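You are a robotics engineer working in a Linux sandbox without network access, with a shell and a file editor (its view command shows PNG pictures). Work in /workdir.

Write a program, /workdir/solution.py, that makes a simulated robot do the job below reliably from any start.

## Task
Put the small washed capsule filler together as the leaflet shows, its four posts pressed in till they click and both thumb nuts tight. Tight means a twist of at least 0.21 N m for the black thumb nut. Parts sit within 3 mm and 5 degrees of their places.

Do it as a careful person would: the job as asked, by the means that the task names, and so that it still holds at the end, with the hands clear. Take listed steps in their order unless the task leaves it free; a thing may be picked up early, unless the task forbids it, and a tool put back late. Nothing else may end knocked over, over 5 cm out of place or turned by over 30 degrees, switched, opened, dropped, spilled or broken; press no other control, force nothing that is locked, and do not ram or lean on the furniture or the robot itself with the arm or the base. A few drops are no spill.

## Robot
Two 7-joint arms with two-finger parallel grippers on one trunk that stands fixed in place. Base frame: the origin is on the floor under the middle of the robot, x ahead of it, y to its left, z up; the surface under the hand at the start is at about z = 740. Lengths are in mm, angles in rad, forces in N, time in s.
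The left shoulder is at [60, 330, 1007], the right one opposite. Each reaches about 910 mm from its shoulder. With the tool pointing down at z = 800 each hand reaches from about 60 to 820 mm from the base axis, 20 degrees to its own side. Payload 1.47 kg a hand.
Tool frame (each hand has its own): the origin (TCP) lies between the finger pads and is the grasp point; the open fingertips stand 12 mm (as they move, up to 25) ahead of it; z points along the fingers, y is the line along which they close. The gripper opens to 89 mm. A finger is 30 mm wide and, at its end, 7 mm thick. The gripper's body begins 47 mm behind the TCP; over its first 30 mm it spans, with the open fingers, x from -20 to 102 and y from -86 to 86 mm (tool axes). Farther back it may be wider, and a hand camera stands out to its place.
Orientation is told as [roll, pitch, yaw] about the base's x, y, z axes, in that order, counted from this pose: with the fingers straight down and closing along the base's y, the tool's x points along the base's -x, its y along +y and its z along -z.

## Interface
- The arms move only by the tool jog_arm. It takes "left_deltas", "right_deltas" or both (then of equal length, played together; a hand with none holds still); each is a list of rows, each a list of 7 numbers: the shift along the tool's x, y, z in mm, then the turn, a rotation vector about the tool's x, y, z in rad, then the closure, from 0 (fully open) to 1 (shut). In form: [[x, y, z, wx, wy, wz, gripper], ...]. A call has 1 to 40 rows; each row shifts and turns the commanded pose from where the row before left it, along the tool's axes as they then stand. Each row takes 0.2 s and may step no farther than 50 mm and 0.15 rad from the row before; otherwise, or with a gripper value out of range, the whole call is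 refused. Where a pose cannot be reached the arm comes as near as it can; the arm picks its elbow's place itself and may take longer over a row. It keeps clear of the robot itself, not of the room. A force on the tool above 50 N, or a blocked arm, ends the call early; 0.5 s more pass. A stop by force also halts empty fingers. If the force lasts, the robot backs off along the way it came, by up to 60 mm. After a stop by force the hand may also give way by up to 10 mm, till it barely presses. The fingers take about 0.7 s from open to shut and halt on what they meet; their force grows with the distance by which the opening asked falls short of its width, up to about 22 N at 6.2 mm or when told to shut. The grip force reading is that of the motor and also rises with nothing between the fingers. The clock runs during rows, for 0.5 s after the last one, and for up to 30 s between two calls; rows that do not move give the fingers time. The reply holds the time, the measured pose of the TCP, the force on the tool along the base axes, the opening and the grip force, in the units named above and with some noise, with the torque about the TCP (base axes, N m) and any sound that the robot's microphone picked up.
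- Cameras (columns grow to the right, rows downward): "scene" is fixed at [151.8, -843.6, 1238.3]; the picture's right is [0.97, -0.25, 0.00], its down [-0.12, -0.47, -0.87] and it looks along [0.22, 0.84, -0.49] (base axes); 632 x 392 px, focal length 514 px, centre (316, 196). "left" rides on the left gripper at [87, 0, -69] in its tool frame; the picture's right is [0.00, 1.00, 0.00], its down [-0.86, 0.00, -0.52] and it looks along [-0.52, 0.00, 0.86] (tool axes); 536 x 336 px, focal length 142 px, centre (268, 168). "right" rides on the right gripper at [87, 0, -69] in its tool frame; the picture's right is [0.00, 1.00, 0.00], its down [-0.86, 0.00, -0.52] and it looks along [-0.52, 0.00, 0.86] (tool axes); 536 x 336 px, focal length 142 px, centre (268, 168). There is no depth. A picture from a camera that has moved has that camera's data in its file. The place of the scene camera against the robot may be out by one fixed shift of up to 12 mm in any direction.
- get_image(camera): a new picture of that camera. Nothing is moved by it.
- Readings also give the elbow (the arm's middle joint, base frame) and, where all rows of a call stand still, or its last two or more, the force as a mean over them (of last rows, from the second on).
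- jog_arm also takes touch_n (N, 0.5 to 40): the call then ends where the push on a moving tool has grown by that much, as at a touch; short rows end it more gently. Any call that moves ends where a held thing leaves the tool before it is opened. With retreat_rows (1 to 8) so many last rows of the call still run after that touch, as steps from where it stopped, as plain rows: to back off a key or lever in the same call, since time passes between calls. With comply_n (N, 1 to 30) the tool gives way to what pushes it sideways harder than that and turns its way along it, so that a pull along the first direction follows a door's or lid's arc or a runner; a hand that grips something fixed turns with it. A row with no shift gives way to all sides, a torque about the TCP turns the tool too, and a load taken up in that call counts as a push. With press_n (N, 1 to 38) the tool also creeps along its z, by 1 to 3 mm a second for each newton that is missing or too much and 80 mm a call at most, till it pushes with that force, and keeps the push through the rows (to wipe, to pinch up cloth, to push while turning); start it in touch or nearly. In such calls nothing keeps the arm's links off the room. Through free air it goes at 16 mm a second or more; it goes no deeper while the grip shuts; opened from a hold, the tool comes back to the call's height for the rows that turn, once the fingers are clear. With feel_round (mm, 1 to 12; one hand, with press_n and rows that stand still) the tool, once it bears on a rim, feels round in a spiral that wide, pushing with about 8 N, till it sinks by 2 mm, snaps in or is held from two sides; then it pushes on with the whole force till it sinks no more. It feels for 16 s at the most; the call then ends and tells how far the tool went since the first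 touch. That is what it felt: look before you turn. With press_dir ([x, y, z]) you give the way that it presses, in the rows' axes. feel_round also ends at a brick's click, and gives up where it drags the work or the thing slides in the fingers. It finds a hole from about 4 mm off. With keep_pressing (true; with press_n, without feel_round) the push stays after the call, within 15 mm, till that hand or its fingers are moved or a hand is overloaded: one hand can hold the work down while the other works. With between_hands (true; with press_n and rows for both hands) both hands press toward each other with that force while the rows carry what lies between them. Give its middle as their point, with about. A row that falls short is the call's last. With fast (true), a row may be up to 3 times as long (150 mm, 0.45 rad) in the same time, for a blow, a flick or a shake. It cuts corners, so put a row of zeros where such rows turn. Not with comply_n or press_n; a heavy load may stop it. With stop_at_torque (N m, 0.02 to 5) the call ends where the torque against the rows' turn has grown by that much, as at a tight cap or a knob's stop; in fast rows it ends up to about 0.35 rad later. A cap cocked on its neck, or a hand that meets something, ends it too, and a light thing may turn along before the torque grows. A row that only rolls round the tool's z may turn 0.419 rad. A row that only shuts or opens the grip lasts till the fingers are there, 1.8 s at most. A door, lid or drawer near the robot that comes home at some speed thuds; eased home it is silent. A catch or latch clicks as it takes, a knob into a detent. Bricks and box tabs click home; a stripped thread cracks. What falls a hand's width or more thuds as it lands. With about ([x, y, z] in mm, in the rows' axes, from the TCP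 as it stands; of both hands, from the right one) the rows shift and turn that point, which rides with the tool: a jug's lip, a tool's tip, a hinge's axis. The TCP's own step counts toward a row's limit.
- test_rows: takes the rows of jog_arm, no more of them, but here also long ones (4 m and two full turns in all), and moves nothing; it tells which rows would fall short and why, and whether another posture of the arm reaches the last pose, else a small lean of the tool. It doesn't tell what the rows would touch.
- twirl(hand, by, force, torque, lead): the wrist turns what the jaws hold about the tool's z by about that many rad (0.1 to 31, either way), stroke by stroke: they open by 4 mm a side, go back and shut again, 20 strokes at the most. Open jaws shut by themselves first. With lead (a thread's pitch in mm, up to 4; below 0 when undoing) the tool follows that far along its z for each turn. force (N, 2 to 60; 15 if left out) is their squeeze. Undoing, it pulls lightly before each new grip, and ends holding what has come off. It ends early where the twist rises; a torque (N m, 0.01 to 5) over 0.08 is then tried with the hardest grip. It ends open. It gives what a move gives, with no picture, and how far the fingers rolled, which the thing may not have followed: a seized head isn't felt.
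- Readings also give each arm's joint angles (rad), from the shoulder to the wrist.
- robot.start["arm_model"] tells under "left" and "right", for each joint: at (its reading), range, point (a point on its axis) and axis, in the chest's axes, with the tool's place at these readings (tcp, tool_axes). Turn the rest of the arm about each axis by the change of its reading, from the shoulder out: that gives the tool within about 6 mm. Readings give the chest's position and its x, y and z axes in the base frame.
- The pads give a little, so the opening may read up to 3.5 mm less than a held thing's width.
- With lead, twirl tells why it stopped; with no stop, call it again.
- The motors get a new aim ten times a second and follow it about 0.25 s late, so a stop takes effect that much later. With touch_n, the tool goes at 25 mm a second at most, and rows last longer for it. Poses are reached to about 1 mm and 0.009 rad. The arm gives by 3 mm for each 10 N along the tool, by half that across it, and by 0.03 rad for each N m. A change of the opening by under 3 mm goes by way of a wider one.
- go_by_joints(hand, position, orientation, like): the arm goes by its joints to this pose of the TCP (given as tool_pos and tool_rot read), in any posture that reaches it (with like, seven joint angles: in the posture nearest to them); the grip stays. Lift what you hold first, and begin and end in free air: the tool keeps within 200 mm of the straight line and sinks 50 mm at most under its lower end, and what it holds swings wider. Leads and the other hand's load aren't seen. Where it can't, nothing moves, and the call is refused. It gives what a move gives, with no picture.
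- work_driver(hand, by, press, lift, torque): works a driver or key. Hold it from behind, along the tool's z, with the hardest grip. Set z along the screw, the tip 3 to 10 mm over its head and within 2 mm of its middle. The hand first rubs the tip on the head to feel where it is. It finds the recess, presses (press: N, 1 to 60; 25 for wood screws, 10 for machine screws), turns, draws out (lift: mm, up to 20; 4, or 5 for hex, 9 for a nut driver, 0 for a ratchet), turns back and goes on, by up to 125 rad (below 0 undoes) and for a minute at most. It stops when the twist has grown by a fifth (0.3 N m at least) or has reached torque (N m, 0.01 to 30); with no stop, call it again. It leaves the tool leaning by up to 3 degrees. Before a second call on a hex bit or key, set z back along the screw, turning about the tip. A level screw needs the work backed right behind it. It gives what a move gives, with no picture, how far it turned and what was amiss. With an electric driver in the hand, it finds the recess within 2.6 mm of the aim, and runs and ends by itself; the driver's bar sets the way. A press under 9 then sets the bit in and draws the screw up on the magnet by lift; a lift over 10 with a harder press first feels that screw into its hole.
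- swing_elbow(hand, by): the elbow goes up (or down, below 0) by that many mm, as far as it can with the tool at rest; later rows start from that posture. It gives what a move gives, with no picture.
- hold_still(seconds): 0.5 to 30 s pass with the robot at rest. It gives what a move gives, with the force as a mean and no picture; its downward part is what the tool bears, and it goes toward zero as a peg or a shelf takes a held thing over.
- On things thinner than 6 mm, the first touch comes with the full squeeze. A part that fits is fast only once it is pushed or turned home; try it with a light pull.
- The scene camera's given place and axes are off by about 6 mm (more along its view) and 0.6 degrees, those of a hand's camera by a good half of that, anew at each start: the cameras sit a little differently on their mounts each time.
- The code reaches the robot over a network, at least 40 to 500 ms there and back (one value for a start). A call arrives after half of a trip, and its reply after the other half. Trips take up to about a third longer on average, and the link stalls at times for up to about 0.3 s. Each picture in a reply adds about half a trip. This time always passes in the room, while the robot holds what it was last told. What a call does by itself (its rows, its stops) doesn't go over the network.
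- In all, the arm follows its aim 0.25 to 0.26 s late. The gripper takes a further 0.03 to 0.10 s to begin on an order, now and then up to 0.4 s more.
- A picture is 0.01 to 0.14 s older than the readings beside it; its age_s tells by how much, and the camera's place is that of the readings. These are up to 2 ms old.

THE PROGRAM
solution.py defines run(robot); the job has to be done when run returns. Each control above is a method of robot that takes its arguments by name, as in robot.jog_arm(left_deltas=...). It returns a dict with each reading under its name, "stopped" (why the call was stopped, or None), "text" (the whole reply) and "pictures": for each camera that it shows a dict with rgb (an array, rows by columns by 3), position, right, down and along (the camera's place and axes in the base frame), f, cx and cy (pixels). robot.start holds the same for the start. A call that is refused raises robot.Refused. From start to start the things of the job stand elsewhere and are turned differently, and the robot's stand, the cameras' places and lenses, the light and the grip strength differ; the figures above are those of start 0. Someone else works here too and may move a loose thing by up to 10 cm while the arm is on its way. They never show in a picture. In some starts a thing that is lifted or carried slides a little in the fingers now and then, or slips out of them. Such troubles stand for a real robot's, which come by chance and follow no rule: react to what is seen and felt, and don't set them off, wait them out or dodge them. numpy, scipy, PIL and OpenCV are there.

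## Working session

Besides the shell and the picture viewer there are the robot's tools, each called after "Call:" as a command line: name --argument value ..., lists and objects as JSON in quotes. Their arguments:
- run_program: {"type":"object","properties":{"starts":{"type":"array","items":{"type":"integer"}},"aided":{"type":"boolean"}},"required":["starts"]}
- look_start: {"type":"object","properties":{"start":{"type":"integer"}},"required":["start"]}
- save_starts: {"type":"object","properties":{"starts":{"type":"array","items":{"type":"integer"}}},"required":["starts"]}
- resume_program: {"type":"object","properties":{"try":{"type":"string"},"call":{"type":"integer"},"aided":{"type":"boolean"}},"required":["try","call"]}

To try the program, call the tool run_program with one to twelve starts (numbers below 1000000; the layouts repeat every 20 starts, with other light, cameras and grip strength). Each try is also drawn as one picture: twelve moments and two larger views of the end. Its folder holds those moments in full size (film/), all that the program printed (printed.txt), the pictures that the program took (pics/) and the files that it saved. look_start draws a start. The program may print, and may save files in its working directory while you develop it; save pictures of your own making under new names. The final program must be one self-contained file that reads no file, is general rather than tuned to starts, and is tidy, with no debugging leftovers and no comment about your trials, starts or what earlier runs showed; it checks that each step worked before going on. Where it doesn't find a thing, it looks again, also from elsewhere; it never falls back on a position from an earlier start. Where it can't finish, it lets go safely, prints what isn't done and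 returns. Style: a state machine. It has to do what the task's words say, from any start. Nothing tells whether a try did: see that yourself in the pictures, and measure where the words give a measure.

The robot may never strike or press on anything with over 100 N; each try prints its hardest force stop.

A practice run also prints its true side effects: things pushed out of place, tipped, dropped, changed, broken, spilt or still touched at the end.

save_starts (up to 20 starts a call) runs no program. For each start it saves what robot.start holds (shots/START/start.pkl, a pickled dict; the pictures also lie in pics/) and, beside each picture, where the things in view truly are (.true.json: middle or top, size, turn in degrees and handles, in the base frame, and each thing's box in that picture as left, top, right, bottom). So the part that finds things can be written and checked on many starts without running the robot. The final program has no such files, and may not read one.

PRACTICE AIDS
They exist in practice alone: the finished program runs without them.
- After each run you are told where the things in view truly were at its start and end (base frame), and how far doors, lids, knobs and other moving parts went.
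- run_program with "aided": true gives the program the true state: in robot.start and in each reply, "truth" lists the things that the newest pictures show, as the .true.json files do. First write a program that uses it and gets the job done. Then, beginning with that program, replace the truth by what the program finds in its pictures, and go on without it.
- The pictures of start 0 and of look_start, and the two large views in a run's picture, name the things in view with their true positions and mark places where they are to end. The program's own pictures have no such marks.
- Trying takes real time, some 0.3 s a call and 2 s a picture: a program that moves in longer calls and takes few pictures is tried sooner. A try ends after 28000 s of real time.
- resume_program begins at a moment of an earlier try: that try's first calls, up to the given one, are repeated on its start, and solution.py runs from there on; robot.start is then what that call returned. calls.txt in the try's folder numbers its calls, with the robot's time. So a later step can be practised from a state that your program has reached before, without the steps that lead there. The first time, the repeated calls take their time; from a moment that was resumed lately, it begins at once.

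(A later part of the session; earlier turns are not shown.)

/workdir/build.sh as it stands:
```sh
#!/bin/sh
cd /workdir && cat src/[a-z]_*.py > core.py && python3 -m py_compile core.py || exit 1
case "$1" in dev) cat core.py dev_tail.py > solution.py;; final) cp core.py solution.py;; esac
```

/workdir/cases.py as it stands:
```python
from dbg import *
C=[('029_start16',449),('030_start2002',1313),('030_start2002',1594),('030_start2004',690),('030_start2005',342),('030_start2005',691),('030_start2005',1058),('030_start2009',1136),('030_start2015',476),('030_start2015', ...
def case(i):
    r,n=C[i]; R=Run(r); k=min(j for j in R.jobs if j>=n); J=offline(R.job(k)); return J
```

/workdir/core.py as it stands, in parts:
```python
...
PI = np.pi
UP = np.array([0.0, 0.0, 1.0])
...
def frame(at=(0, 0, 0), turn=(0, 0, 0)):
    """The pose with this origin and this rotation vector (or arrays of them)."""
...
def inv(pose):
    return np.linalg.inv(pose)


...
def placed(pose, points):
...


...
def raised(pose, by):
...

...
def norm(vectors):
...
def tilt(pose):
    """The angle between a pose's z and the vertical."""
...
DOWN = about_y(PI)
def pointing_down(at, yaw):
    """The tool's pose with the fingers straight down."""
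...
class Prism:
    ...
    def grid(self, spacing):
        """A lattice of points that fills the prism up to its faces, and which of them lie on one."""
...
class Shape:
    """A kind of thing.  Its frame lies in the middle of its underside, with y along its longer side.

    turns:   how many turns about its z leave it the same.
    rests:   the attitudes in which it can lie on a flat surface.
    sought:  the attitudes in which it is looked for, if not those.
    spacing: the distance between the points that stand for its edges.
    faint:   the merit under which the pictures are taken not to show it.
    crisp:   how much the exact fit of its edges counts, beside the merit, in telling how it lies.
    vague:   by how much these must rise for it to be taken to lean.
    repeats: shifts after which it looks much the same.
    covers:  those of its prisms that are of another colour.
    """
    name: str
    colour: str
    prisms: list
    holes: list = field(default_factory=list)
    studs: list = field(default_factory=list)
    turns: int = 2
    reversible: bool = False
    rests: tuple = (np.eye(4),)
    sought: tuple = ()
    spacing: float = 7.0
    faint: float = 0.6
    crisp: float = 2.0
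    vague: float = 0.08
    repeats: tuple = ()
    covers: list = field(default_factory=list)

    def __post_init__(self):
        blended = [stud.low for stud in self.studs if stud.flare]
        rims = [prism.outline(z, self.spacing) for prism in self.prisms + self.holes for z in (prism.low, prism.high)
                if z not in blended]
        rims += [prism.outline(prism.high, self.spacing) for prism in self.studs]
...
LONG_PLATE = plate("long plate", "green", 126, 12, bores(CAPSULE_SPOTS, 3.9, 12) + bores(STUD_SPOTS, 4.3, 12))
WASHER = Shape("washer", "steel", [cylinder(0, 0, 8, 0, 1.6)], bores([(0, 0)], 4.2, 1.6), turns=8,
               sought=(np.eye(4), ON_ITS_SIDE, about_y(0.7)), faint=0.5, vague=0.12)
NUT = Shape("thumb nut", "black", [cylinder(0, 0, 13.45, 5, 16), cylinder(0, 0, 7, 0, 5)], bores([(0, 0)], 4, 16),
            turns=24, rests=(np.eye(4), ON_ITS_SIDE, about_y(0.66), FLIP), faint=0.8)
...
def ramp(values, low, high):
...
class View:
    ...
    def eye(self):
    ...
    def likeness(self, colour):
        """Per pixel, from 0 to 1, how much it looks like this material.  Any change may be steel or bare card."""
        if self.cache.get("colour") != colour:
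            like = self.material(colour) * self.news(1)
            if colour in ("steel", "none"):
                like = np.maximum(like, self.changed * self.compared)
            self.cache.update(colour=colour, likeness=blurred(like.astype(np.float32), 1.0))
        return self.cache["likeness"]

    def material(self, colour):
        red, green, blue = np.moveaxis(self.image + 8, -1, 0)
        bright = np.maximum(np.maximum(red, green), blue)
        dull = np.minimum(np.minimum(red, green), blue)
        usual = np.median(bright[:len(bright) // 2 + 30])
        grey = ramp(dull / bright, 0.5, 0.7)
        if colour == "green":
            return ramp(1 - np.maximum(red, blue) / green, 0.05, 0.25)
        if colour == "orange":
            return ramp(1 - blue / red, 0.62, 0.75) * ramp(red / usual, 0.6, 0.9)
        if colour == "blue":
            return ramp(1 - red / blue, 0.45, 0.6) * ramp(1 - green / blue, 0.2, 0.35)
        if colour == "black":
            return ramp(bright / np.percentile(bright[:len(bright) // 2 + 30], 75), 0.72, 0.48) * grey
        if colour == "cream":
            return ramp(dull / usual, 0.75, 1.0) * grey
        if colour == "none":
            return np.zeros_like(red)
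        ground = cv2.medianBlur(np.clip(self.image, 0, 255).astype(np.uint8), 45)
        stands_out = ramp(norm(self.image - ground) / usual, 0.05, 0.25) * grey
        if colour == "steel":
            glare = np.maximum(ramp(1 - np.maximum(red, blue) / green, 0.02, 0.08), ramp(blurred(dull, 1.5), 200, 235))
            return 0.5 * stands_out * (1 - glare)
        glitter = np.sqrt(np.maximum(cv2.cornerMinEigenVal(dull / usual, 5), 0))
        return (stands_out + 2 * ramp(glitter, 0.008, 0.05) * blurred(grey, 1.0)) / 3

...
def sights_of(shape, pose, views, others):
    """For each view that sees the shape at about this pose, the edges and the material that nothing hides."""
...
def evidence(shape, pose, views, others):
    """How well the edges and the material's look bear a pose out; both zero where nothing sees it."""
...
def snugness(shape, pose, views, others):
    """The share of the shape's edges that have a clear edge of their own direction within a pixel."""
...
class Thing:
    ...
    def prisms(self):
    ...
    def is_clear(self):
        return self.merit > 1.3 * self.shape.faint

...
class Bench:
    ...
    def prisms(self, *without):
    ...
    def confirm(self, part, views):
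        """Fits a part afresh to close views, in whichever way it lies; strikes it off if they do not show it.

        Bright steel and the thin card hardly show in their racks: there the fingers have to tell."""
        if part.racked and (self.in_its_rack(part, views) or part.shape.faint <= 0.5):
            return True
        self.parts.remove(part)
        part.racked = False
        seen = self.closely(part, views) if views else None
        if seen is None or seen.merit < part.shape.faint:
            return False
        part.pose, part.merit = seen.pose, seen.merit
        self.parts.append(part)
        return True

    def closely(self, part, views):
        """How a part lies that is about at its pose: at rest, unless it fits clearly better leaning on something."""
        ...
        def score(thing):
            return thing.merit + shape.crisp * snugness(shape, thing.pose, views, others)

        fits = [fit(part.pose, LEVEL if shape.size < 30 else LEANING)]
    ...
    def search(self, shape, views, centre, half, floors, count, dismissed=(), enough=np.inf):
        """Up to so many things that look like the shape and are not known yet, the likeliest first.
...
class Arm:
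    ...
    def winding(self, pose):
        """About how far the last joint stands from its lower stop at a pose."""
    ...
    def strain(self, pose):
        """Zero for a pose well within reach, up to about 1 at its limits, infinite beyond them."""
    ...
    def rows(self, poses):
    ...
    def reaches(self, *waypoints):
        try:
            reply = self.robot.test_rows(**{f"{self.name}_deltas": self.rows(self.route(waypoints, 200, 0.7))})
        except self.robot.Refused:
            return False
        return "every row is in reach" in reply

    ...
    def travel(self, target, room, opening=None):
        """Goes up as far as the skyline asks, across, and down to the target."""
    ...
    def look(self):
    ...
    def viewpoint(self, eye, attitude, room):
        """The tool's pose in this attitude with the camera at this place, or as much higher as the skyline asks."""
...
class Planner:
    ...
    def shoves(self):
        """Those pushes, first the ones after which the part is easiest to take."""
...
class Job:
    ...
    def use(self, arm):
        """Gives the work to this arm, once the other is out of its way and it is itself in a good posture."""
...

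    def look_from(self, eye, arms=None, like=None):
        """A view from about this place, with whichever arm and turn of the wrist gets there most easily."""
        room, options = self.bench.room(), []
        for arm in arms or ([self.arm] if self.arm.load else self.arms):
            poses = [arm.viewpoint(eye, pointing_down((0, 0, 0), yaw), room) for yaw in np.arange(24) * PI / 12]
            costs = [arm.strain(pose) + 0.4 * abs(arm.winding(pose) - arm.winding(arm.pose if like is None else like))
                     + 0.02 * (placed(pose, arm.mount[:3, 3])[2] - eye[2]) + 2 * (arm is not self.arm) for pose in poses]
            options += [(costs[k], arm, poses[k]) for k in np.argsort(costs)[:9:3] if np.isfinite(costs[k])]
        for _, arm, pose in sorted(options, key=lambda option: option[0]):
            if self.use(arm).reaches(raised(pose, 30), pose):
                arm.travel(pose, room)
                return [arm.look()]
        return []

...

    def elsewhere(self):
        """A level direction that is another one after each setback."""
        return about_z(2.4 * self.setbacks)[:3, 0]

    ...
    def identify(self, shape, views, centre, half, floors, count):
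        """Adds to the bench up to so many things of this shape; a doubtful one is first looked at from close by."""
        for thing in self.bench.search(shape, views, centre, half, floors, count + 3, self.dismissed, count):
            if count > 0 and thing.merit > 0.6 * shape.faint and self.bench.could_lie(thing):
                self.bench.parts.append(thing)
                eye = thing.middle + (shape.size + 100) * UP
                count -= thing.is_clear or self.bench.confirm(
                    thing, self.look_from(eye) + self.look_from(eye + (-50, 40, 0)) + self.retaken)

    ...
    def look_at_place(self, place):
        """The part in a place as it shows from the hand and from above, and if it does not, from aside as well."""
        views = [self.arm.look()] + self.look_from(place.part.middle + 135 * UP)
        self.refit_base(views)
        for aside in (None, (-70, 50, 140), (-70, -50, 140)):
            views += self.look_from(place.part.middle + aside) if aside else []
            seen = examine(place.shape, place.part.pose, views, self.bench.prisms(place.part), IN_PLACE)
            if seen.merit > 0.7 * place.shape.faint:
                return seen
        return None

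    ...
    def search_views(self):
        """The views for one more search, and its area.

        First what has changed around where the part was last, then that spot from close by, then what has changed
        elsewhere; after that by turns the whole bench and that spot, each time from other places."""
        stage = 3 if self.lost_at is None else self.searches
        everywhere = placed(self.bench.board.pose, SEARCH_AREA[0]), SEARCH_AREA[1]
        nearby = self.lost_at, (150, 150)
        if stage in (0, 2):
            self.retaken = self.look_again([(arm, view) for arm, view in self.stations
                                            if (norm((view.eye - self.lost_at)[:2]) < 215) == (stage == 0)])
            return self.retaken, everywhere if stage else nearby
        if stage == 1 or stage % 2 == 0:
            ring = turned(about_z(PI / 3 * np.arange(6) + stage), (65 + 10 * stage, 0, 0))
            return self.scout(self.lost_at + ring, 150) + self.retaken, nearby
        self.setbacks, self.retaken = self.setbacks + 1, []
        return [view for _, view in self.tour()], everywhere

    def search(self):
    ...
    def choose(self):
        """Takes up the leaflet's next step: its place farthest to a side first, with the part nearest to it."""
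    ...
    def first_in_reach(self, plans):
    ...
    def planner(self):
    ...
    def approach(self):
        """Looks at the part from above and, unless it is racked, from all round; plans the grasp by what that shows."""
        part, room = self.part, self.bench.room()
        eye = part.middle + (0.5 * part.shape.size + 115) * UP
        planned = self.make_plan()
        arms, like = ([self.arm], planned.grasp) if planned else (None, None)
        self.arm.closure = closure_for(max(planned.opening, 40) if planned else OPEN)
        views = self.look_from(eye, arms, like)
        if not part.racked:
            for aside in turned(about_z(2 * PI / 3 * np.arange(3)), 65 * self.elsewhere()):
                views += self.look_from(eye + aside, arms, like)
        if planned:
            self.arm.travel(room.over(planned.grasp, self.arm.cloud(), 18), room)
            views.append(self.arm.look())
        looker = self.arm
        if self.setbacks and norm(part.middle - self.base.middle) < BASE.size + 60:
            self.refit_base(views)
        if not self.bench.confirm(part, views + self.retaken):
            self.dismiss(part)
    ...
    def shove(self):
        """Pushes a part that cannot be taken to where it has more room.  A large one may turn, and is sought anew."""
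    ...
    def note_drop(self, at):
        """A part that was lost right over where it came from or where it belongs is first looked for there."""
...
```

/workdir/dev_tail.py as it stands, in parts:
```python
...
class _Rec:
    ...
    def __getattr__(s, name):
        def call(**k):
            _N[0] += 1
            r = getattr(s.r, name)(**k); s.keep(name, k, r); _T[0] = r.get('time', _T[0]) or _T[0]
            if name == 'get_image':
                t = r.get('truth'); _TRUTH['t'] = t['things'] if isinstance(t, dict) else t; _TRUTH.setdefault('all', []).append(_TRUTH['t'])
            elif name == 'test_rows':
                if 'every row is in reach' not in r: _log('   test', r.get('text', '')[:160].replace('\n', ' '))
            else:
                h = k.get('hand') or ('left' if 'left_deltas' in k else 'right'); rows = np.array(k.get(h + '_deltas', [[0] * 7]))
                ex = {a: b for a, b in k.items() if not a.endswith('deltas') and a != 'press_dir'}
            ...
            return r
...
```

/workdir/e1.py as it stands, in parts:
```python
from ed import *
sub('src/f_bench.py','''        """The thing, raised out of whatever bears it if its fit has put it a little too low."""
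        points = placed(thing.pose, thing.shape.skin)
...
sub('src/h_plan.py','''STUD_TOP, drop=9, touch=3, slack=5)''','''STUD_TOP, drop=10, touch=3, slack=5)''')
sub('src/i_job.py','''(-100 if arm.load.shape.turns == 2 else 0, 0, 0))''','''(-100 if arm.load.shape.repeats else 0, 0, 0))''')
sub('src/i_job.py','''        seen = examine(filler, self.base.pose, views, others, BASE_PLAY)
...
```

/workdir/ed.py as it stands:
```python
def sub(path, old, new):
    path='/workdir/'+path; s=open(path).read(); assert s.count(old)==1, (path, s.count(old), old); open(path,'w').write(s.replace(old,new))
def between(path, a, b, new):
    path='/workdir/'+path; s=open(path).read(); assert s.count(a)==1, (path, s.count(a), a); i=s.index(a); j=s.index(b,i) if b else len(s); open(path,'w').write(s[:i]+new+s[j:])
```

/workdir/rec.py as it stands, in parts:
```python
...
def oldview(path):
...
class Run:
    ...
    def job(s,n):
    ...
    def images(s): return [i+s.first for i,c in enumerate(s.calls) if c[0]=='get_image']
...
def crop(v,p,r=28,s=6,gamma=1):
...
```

View /workdir/v/a.png

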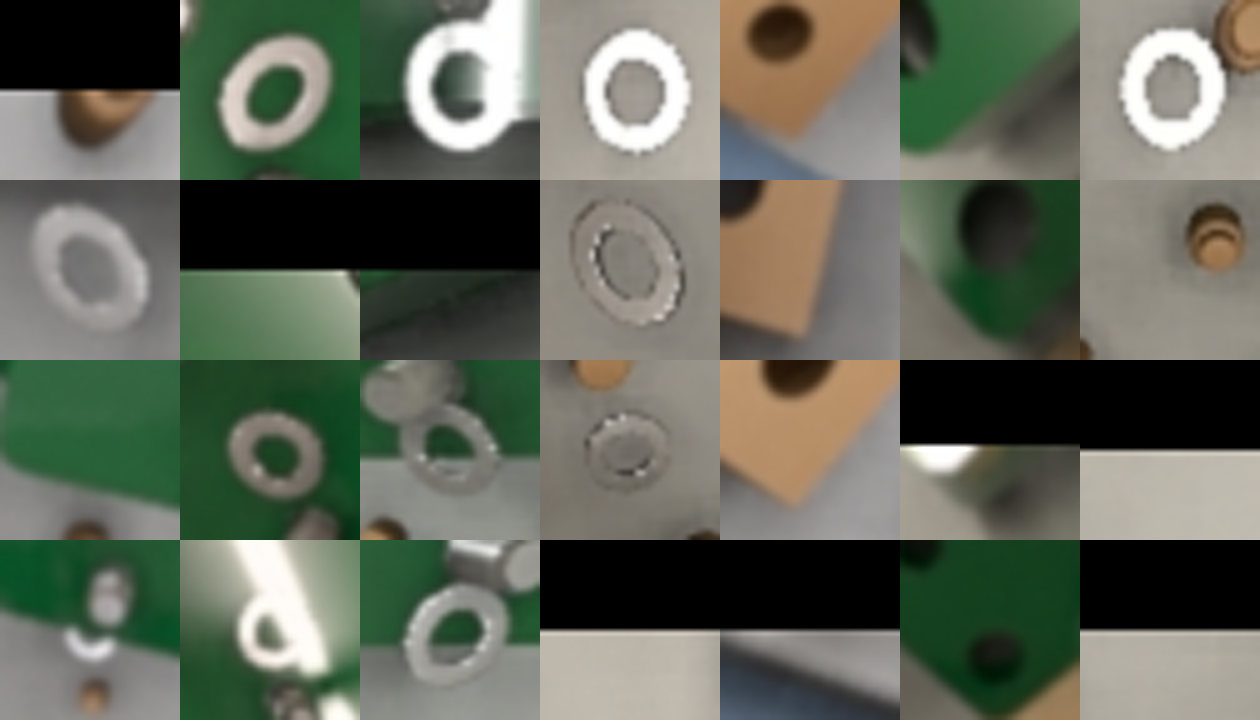

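```bash
cd /workdir && cat > a_.py <<'E'
from ed import sub, between
J='src/i_job.py'
between(J,"    def look_from(","    def elsewhere(self):",'''    def look_from(self, eye, at=None, arms=None, like=None):
        """A view from about this place, with whichever arm and turn of the wrist gets there most easily.

        If it can be, the point to look at is in the picture, and the wrist is turned as for the pose it is like."""
        def cost(arm, pose):
            camera = pose @ arm.mount
            _, down, along = placed(inv(camera), eye - UP if at is None else at)
            return arm.strain(pose) + 0.4 * abs(arm.winding(pose) - arm.winding(arm.pose if like is None else like)) \\
                + 0.02 * (camera[2, 3] - eye[2]) + 2 * (arm is not self.arm) + 2 * (down < -0.95 * along)

        room, options = self.bench.room(), []
        for arm in arms or ([self.arm] if self.arm.load else self.arms):
            poses = [arm.viewpoint(eye, pointing_down((0, 0, 0), yaw), room) for yaw in np.arange(24) * PI / 12]
            costs = [cost(arm, pose) for pose in poses]
            options += [(costs[k], arm, poses[k]) for k in np.argsort(costs)[:9:3] if np.isfinite(costs[k])]
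        for _, arm, pose in sorted(options, key=lambda option: option[0]):
            if self.use(arm).reaches(raised(pose, 30), pose):
                arm.travel(pose, room)
                return [arm.look()]
        return []

    def scout(self, spots, height, at=None):
        """Views from this high above the board over each of these spots."""
        z = self.bench.board_top + height
        return [view for spot in spots for view in self.look_from(np.array([spot[0], spot[1], z]), at)]

''')
sub(J,"self.look_from(eye + (-50, 40, 0)) + self.retaken","self.look_from(eye + (-50, 40, 0), thing.middle) + self.retaken")
sub(J,"views += self.look_from(place.part.middle + aside) if aside else []","views += self.look_from(place.part.middle + aside, place.part.middle) if aside else []")
sub(J,"views = self.look_from(eye, arms, like)","views = self.look_from(eye, part.middle, arms, like)")
sub(J,"views += self.look_from(eye + aside, arms, like)","views += self.look_from(eye + aside, part.middle, arms, like)")
sub(J,"self.scout(self.lost_at + ring, 150) + self.retaken","self.scout(self.lost_at + ring, 150, (*self.lost_at[:2], self.bench.board_top)) + self.retaken")
C='src/c_parts.py'
sub(C,'WASHER = Shape("washer", "steel",','WASHER = Shape("washer", "mirror",')
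sub(C,"faint=0.5, vague=0.12)\nNUT","faint=0.5, wary=0.2, vague=0.12)\nNUT")
sub(C,"    crisp:   how","    wary:    how much more merit it needs where it is not expected, since much else looks like it.\n    crisp:   how")
sub(C,"    crisp: float = 2.0\n","    wary: float = 0.0\n    crisp: float = 2.0\n")
V='src/d_vision.py'
sub(V,'if colour in ("steel", "none"):','if colour in ("steel", "mirror", "none"):')
sub(V,'''        if colour == "steel":
''','''        if colour in ("steel", "mirror"):
''')
sub(V,'''            return 0.5 * stands_out * (1 - glare)
''','''            return 0.5 * stands_out * (1 - glare) + (colour == "mirror") * ramp(dull, 235, 255) * stands_out
''')
B='src/f_bench.py'
sub(B,"return self.merit > 1.3 * self.shape.faint","return self.merit > 1.3 * (self.shape.faint + self.shape.wary)")
sub(B,"if seen is None or seen.merit < part.shape.faint:","if seen is None or seen.merit < part.shape.faint + part.shape.wary:")
E
python3 a_.py && ./build.sh dev && cat > b_.py <<'E'
from dbg import *
import core,sys
C=[('030_start2002',1313),('030_start2002',1331),('030_start2004',690),('030_start2015',1075),('030_start2019',884),('030_start2002',1244),('030_start2002',1256),('030_start2012',1112)]
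for r,n in C:
    R=Run(r); J=R.job(min(j for j in R.jobs if j>=n)); p=J.part; last=max(j for j in R.jobs if j<n)
    views=[oldview(f'{R.dir}/view_{m}.pkl') for m in R.images() if last<m<=n]; out=[]
    if p in J.bench.parts: J.bench.parts.remove(p)
    for col in ('steel','mirror'):
        WASHER.colour=col; s=J.bench.closely(p,views); out.append((round(s.merit,2),round(np.degrees(tilt(s.pose))),round(norm(s.middle-p.middle),1)))
    print(r,n,len(views),out)
E
OMP_NUM_THREADS=1 python3 b_.py; grep -h "stock" runs/029*/log.txt runs/030*/log.txt | grep -o "was[0-9.]*" | tr '\n' ' '; grep -h "seen.*washer" runs/029*/log.txt runs/030*/log.txt | grep -o " m[0-9.]*" | tr '\n' ' '
```

```text
030_start2002 1313 6 [(np.float64(1.25), 0, np.float64(0.0)), (np.float64(1.53), 0, np.float64(0.1))]
030_start2002 1331 6 [(np.float64(0.83), 0, np.float64(0.0)), (np.float64(1.04), 0, np.float64(0.1))]
030_start2004 690 6 [(np.float64(1.24), 0, np.float64(0.2)), (np.float64(1.49), 0, np.float64(0.2))]
030_start2015 1075 5 [(np.float64(0.79), 0, np.float64(0.6)), (np.float64(1.28), 0, np.float64(36.5))]
030_start2019 884 4 [(np.float64(0.87), 0, np.float64(0.5)), (np.float64(1.1), 0, np.float64(0.5))]
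030_start2002 1244 4 [(np.float64(0.6), 99, np.float64(0.9)), (np.float64(0.6), 99, np.float64(0.9))]
030_start2002 1256 4 [(np.float64(1.08), 90, np.float64(11.0)), (np.float64(1.08), 90, np.float64(11.0))]
030_start2012 1112 4 [(np.float64(0.5), 0, np.float64(0.2)), (np.float64(0.5), 0, np.float64(0.2))]
was0.76 was0.78 was0.66 was0.73 was0.69 was0.69 was0.66 was0.71 was0.70 was0.62 was0.58 was0.71 was0.68 was0.64 was0.71 was0.77 was0.77 was0.82 was0.74 was0.76 was0.67 was0.70 was0.69 was0.69 was0.68 was0.76 was0.74 was0.67 was0.68 was0.71  m0.76  m0.69  m0.71  m0.72  m0.88  m0.86  m0.75  m0.77  m0.17  m0.65  m0.79  m0.69  m0.67  m0.78  m0.87  m0.91  m0.48  m0.87  m0.78  m0.86  m0.92  m0.73  m0.76  m0.78  m0.83  m0.81  m0.77 
```

```bash
cd /workdir && cat > b_.py <<'E'
from dbg import *
import core,sys
ims=[]
for r,n in [('030_start2015',1075),('030_start2002',1256)]:
    R=Run(r); J=R.job(min(j for j in R.jobs if j>=n)); p=J.part; last=max(j for j in R.jobs if j<n)
    views=[oldview(f'{R.dir}/view_{m}.pkl') for m in R.images() if last<m<=n]
    if p in J.bench.parts: J.bench.parts.remove(p)
    s=J.bench.closely(p,views); print(r,s.middle,p.middle,s.merit,J.base.pose[:3,3],[round(sum(evidence(WASHER,s.pose,[v],J.bench.prisms())),2) for v in views],len(sights_of(WASHER,s.pose,views,J.bench.prisms())))
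    ims+=[crop(v,s.middle,r=30,s=4) for v in (views+views)[:5]]
grid(ims,'v/a.png',5,1)
E
OMP_NUM_THREADS=1 python3 b_.py
```

```text
030_start2015 [ 445.04 -117.63  770.5 ] [ 444.71 -115.41  806.89] 1.2823969997191884 [444.77   9.13 752.  ] [np.float64(1.2), 0.0, 0.0, 0.0, 0.0] 1
030_start2002 [ 359.45 -233.22  759.82] [ 359.36 -232.74  770.83] 1.0842314847318837 [445.55  60.16 752.  ] [np.float64(0.55), 0.0, np.float64(0.64), 0.0] 2
```

View /workdir/v/a.png

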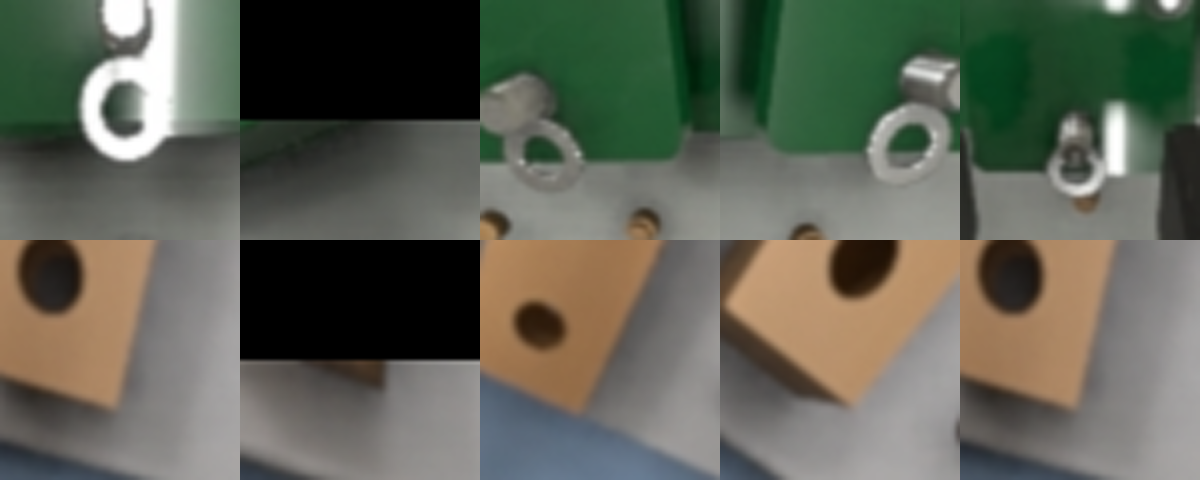

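```bash
cd /workdir && cat > a_.py <<'E'
from ed import sub, between
sub('src/f_bench.py','''            return thing.merit + shape.crisp * snugness(shape, thing.pose, views, others)
''','''            unseen = max(min(3, len(views) - 1) - len(sights_of(shape, thing.pose, views, others)), 0)
            return thing.merit + shape.crisp * snugness(shape, thing.pose, views, others) - 0.4 * unseen
''')
E
python3 a_.py && ./build.sh dev && OMP_NUM_THREADS=1 python3 b_.py && python3 -m pyflakes core.py 2>/dev/null | head; cat dev.json; df -h /workdir | tail -1; du -sh runs
```

```text
030_start2015 [ 444.65 -115.37  807.5 ] [ 444.71 -115.41  806.89] 0.9389268661721384 [444.77   9.13 752.  ] [np.float64(1.03), 0.0, np.float64(0.54), np.float64(0.9), np.float64(0.69)] 4
030_start2002 [ 359.56 -231.74  770.81] [ 359.36 -232.74  770.83] 0.6911622029308513 [445.55  60.16 752.  ] [np.float64(0.48), 0.0, np.float64(0.56), np.float64(0.11)] 3
{"p":0.25}
/dev/vda        252G  7.5G   74G  10% /
6.1G	runs
```

```bash
cd /workdir && cat > a_.py <<'E'
# dry run of the new code paths with a fake robot, from recorded jobs
from cases import *
class Fake:
    class Refused(Exception): pass
    def __init__(s,J): s.J=J; s.n=0
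    def test_rows(s,**k): return {'every row is in reach':1}
    def reply(s,arm,pose,w):
        r=Rotation.from_matrix((pose@inv(DOWN))[:3,:3]).as_euler('xyz'); n=arm.name
        return {f'{n}_tool_pos':pose[:3,3],f'{n}_tool_rot':r,f'{n}_grip_width':w,f'{n}_joint angles':[0,0,0,0,0,0,arm.winding(pose)-PI],'stopped':None}
    def jog_arm(s,**k):
        arm=s.J.arms[0 if 'left_deltas' in k else 1]; pose=arm.pose; rows=k[arm.name+'_deltas']; s.n+=1
        assert 1<=len(rows)<=40
        for r in rows: assert norm(np.array(r[:3]))<=50; pose=pose@frame(r[:3],r[3:6])
        return s.reply(arm,pose,89*(1-rows[-1][6]))
    def get_image(s,camera): return {'pictures':{camera:dict(rgb=np.full((336,536,3),128,np.uint8),f=142,cx=268,cy=168)}}
def fake(i):
    r,n=C[i]; R=Run(r); J=R.job(min(j for j in R.jobs if j>=n)); f=Fake(J); J.robot=f
    for a in J.arms: a.robot=f; a.tangled=False
    return J
J=fake(11); J.plan=J.first_in_reach(J.planner().shoves()[:6]); print(J.shove(),J.part.middle,J.choose(),J.robot.n)
J=fake(6); J.plan=J.first_in_reach(J.planner().shoves()[:6]); print(J.shove(),J.lost_at,J.choose(),J.robot.n)
for k in range(5):
    t=time.time(); v,a=J.search_views(); J.searches+=1; print(k,len(v),a[1],round(time.time()-t))
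J=fake(11); J.setbacks=0
try: J.approach()
except Mishap as m: print(m,J.lost_at,J.choose())
print(J.search(),J.searches); J.note_drop((J.base.pose@J.place.pose)[:3,3]+80*UP); print(J.found.middle,J.choose())
E
OMP_NUM_THREADS=1 python3 a_.py 2>&1 | tail -20
```

```text
State.CHOOSE [ 483.61 -138.71  764.68] State.APPROACH 7
State.CHOOSE [437.26  -4.01 756.97] State.SEARCH 7
0 7 (150, 150) 1
1 13 (150, 150) 0
2 8 (235, 470) 1
3 15 (235, 470) 0
4 6 (150, 150) 0
the thumb nut is no longer where it was [ 512.6  -130.97  764.68] State.SEARCH
State.CHOOSE 1
[ 494.49 -101.89  823.  ] State.APPROACH
```

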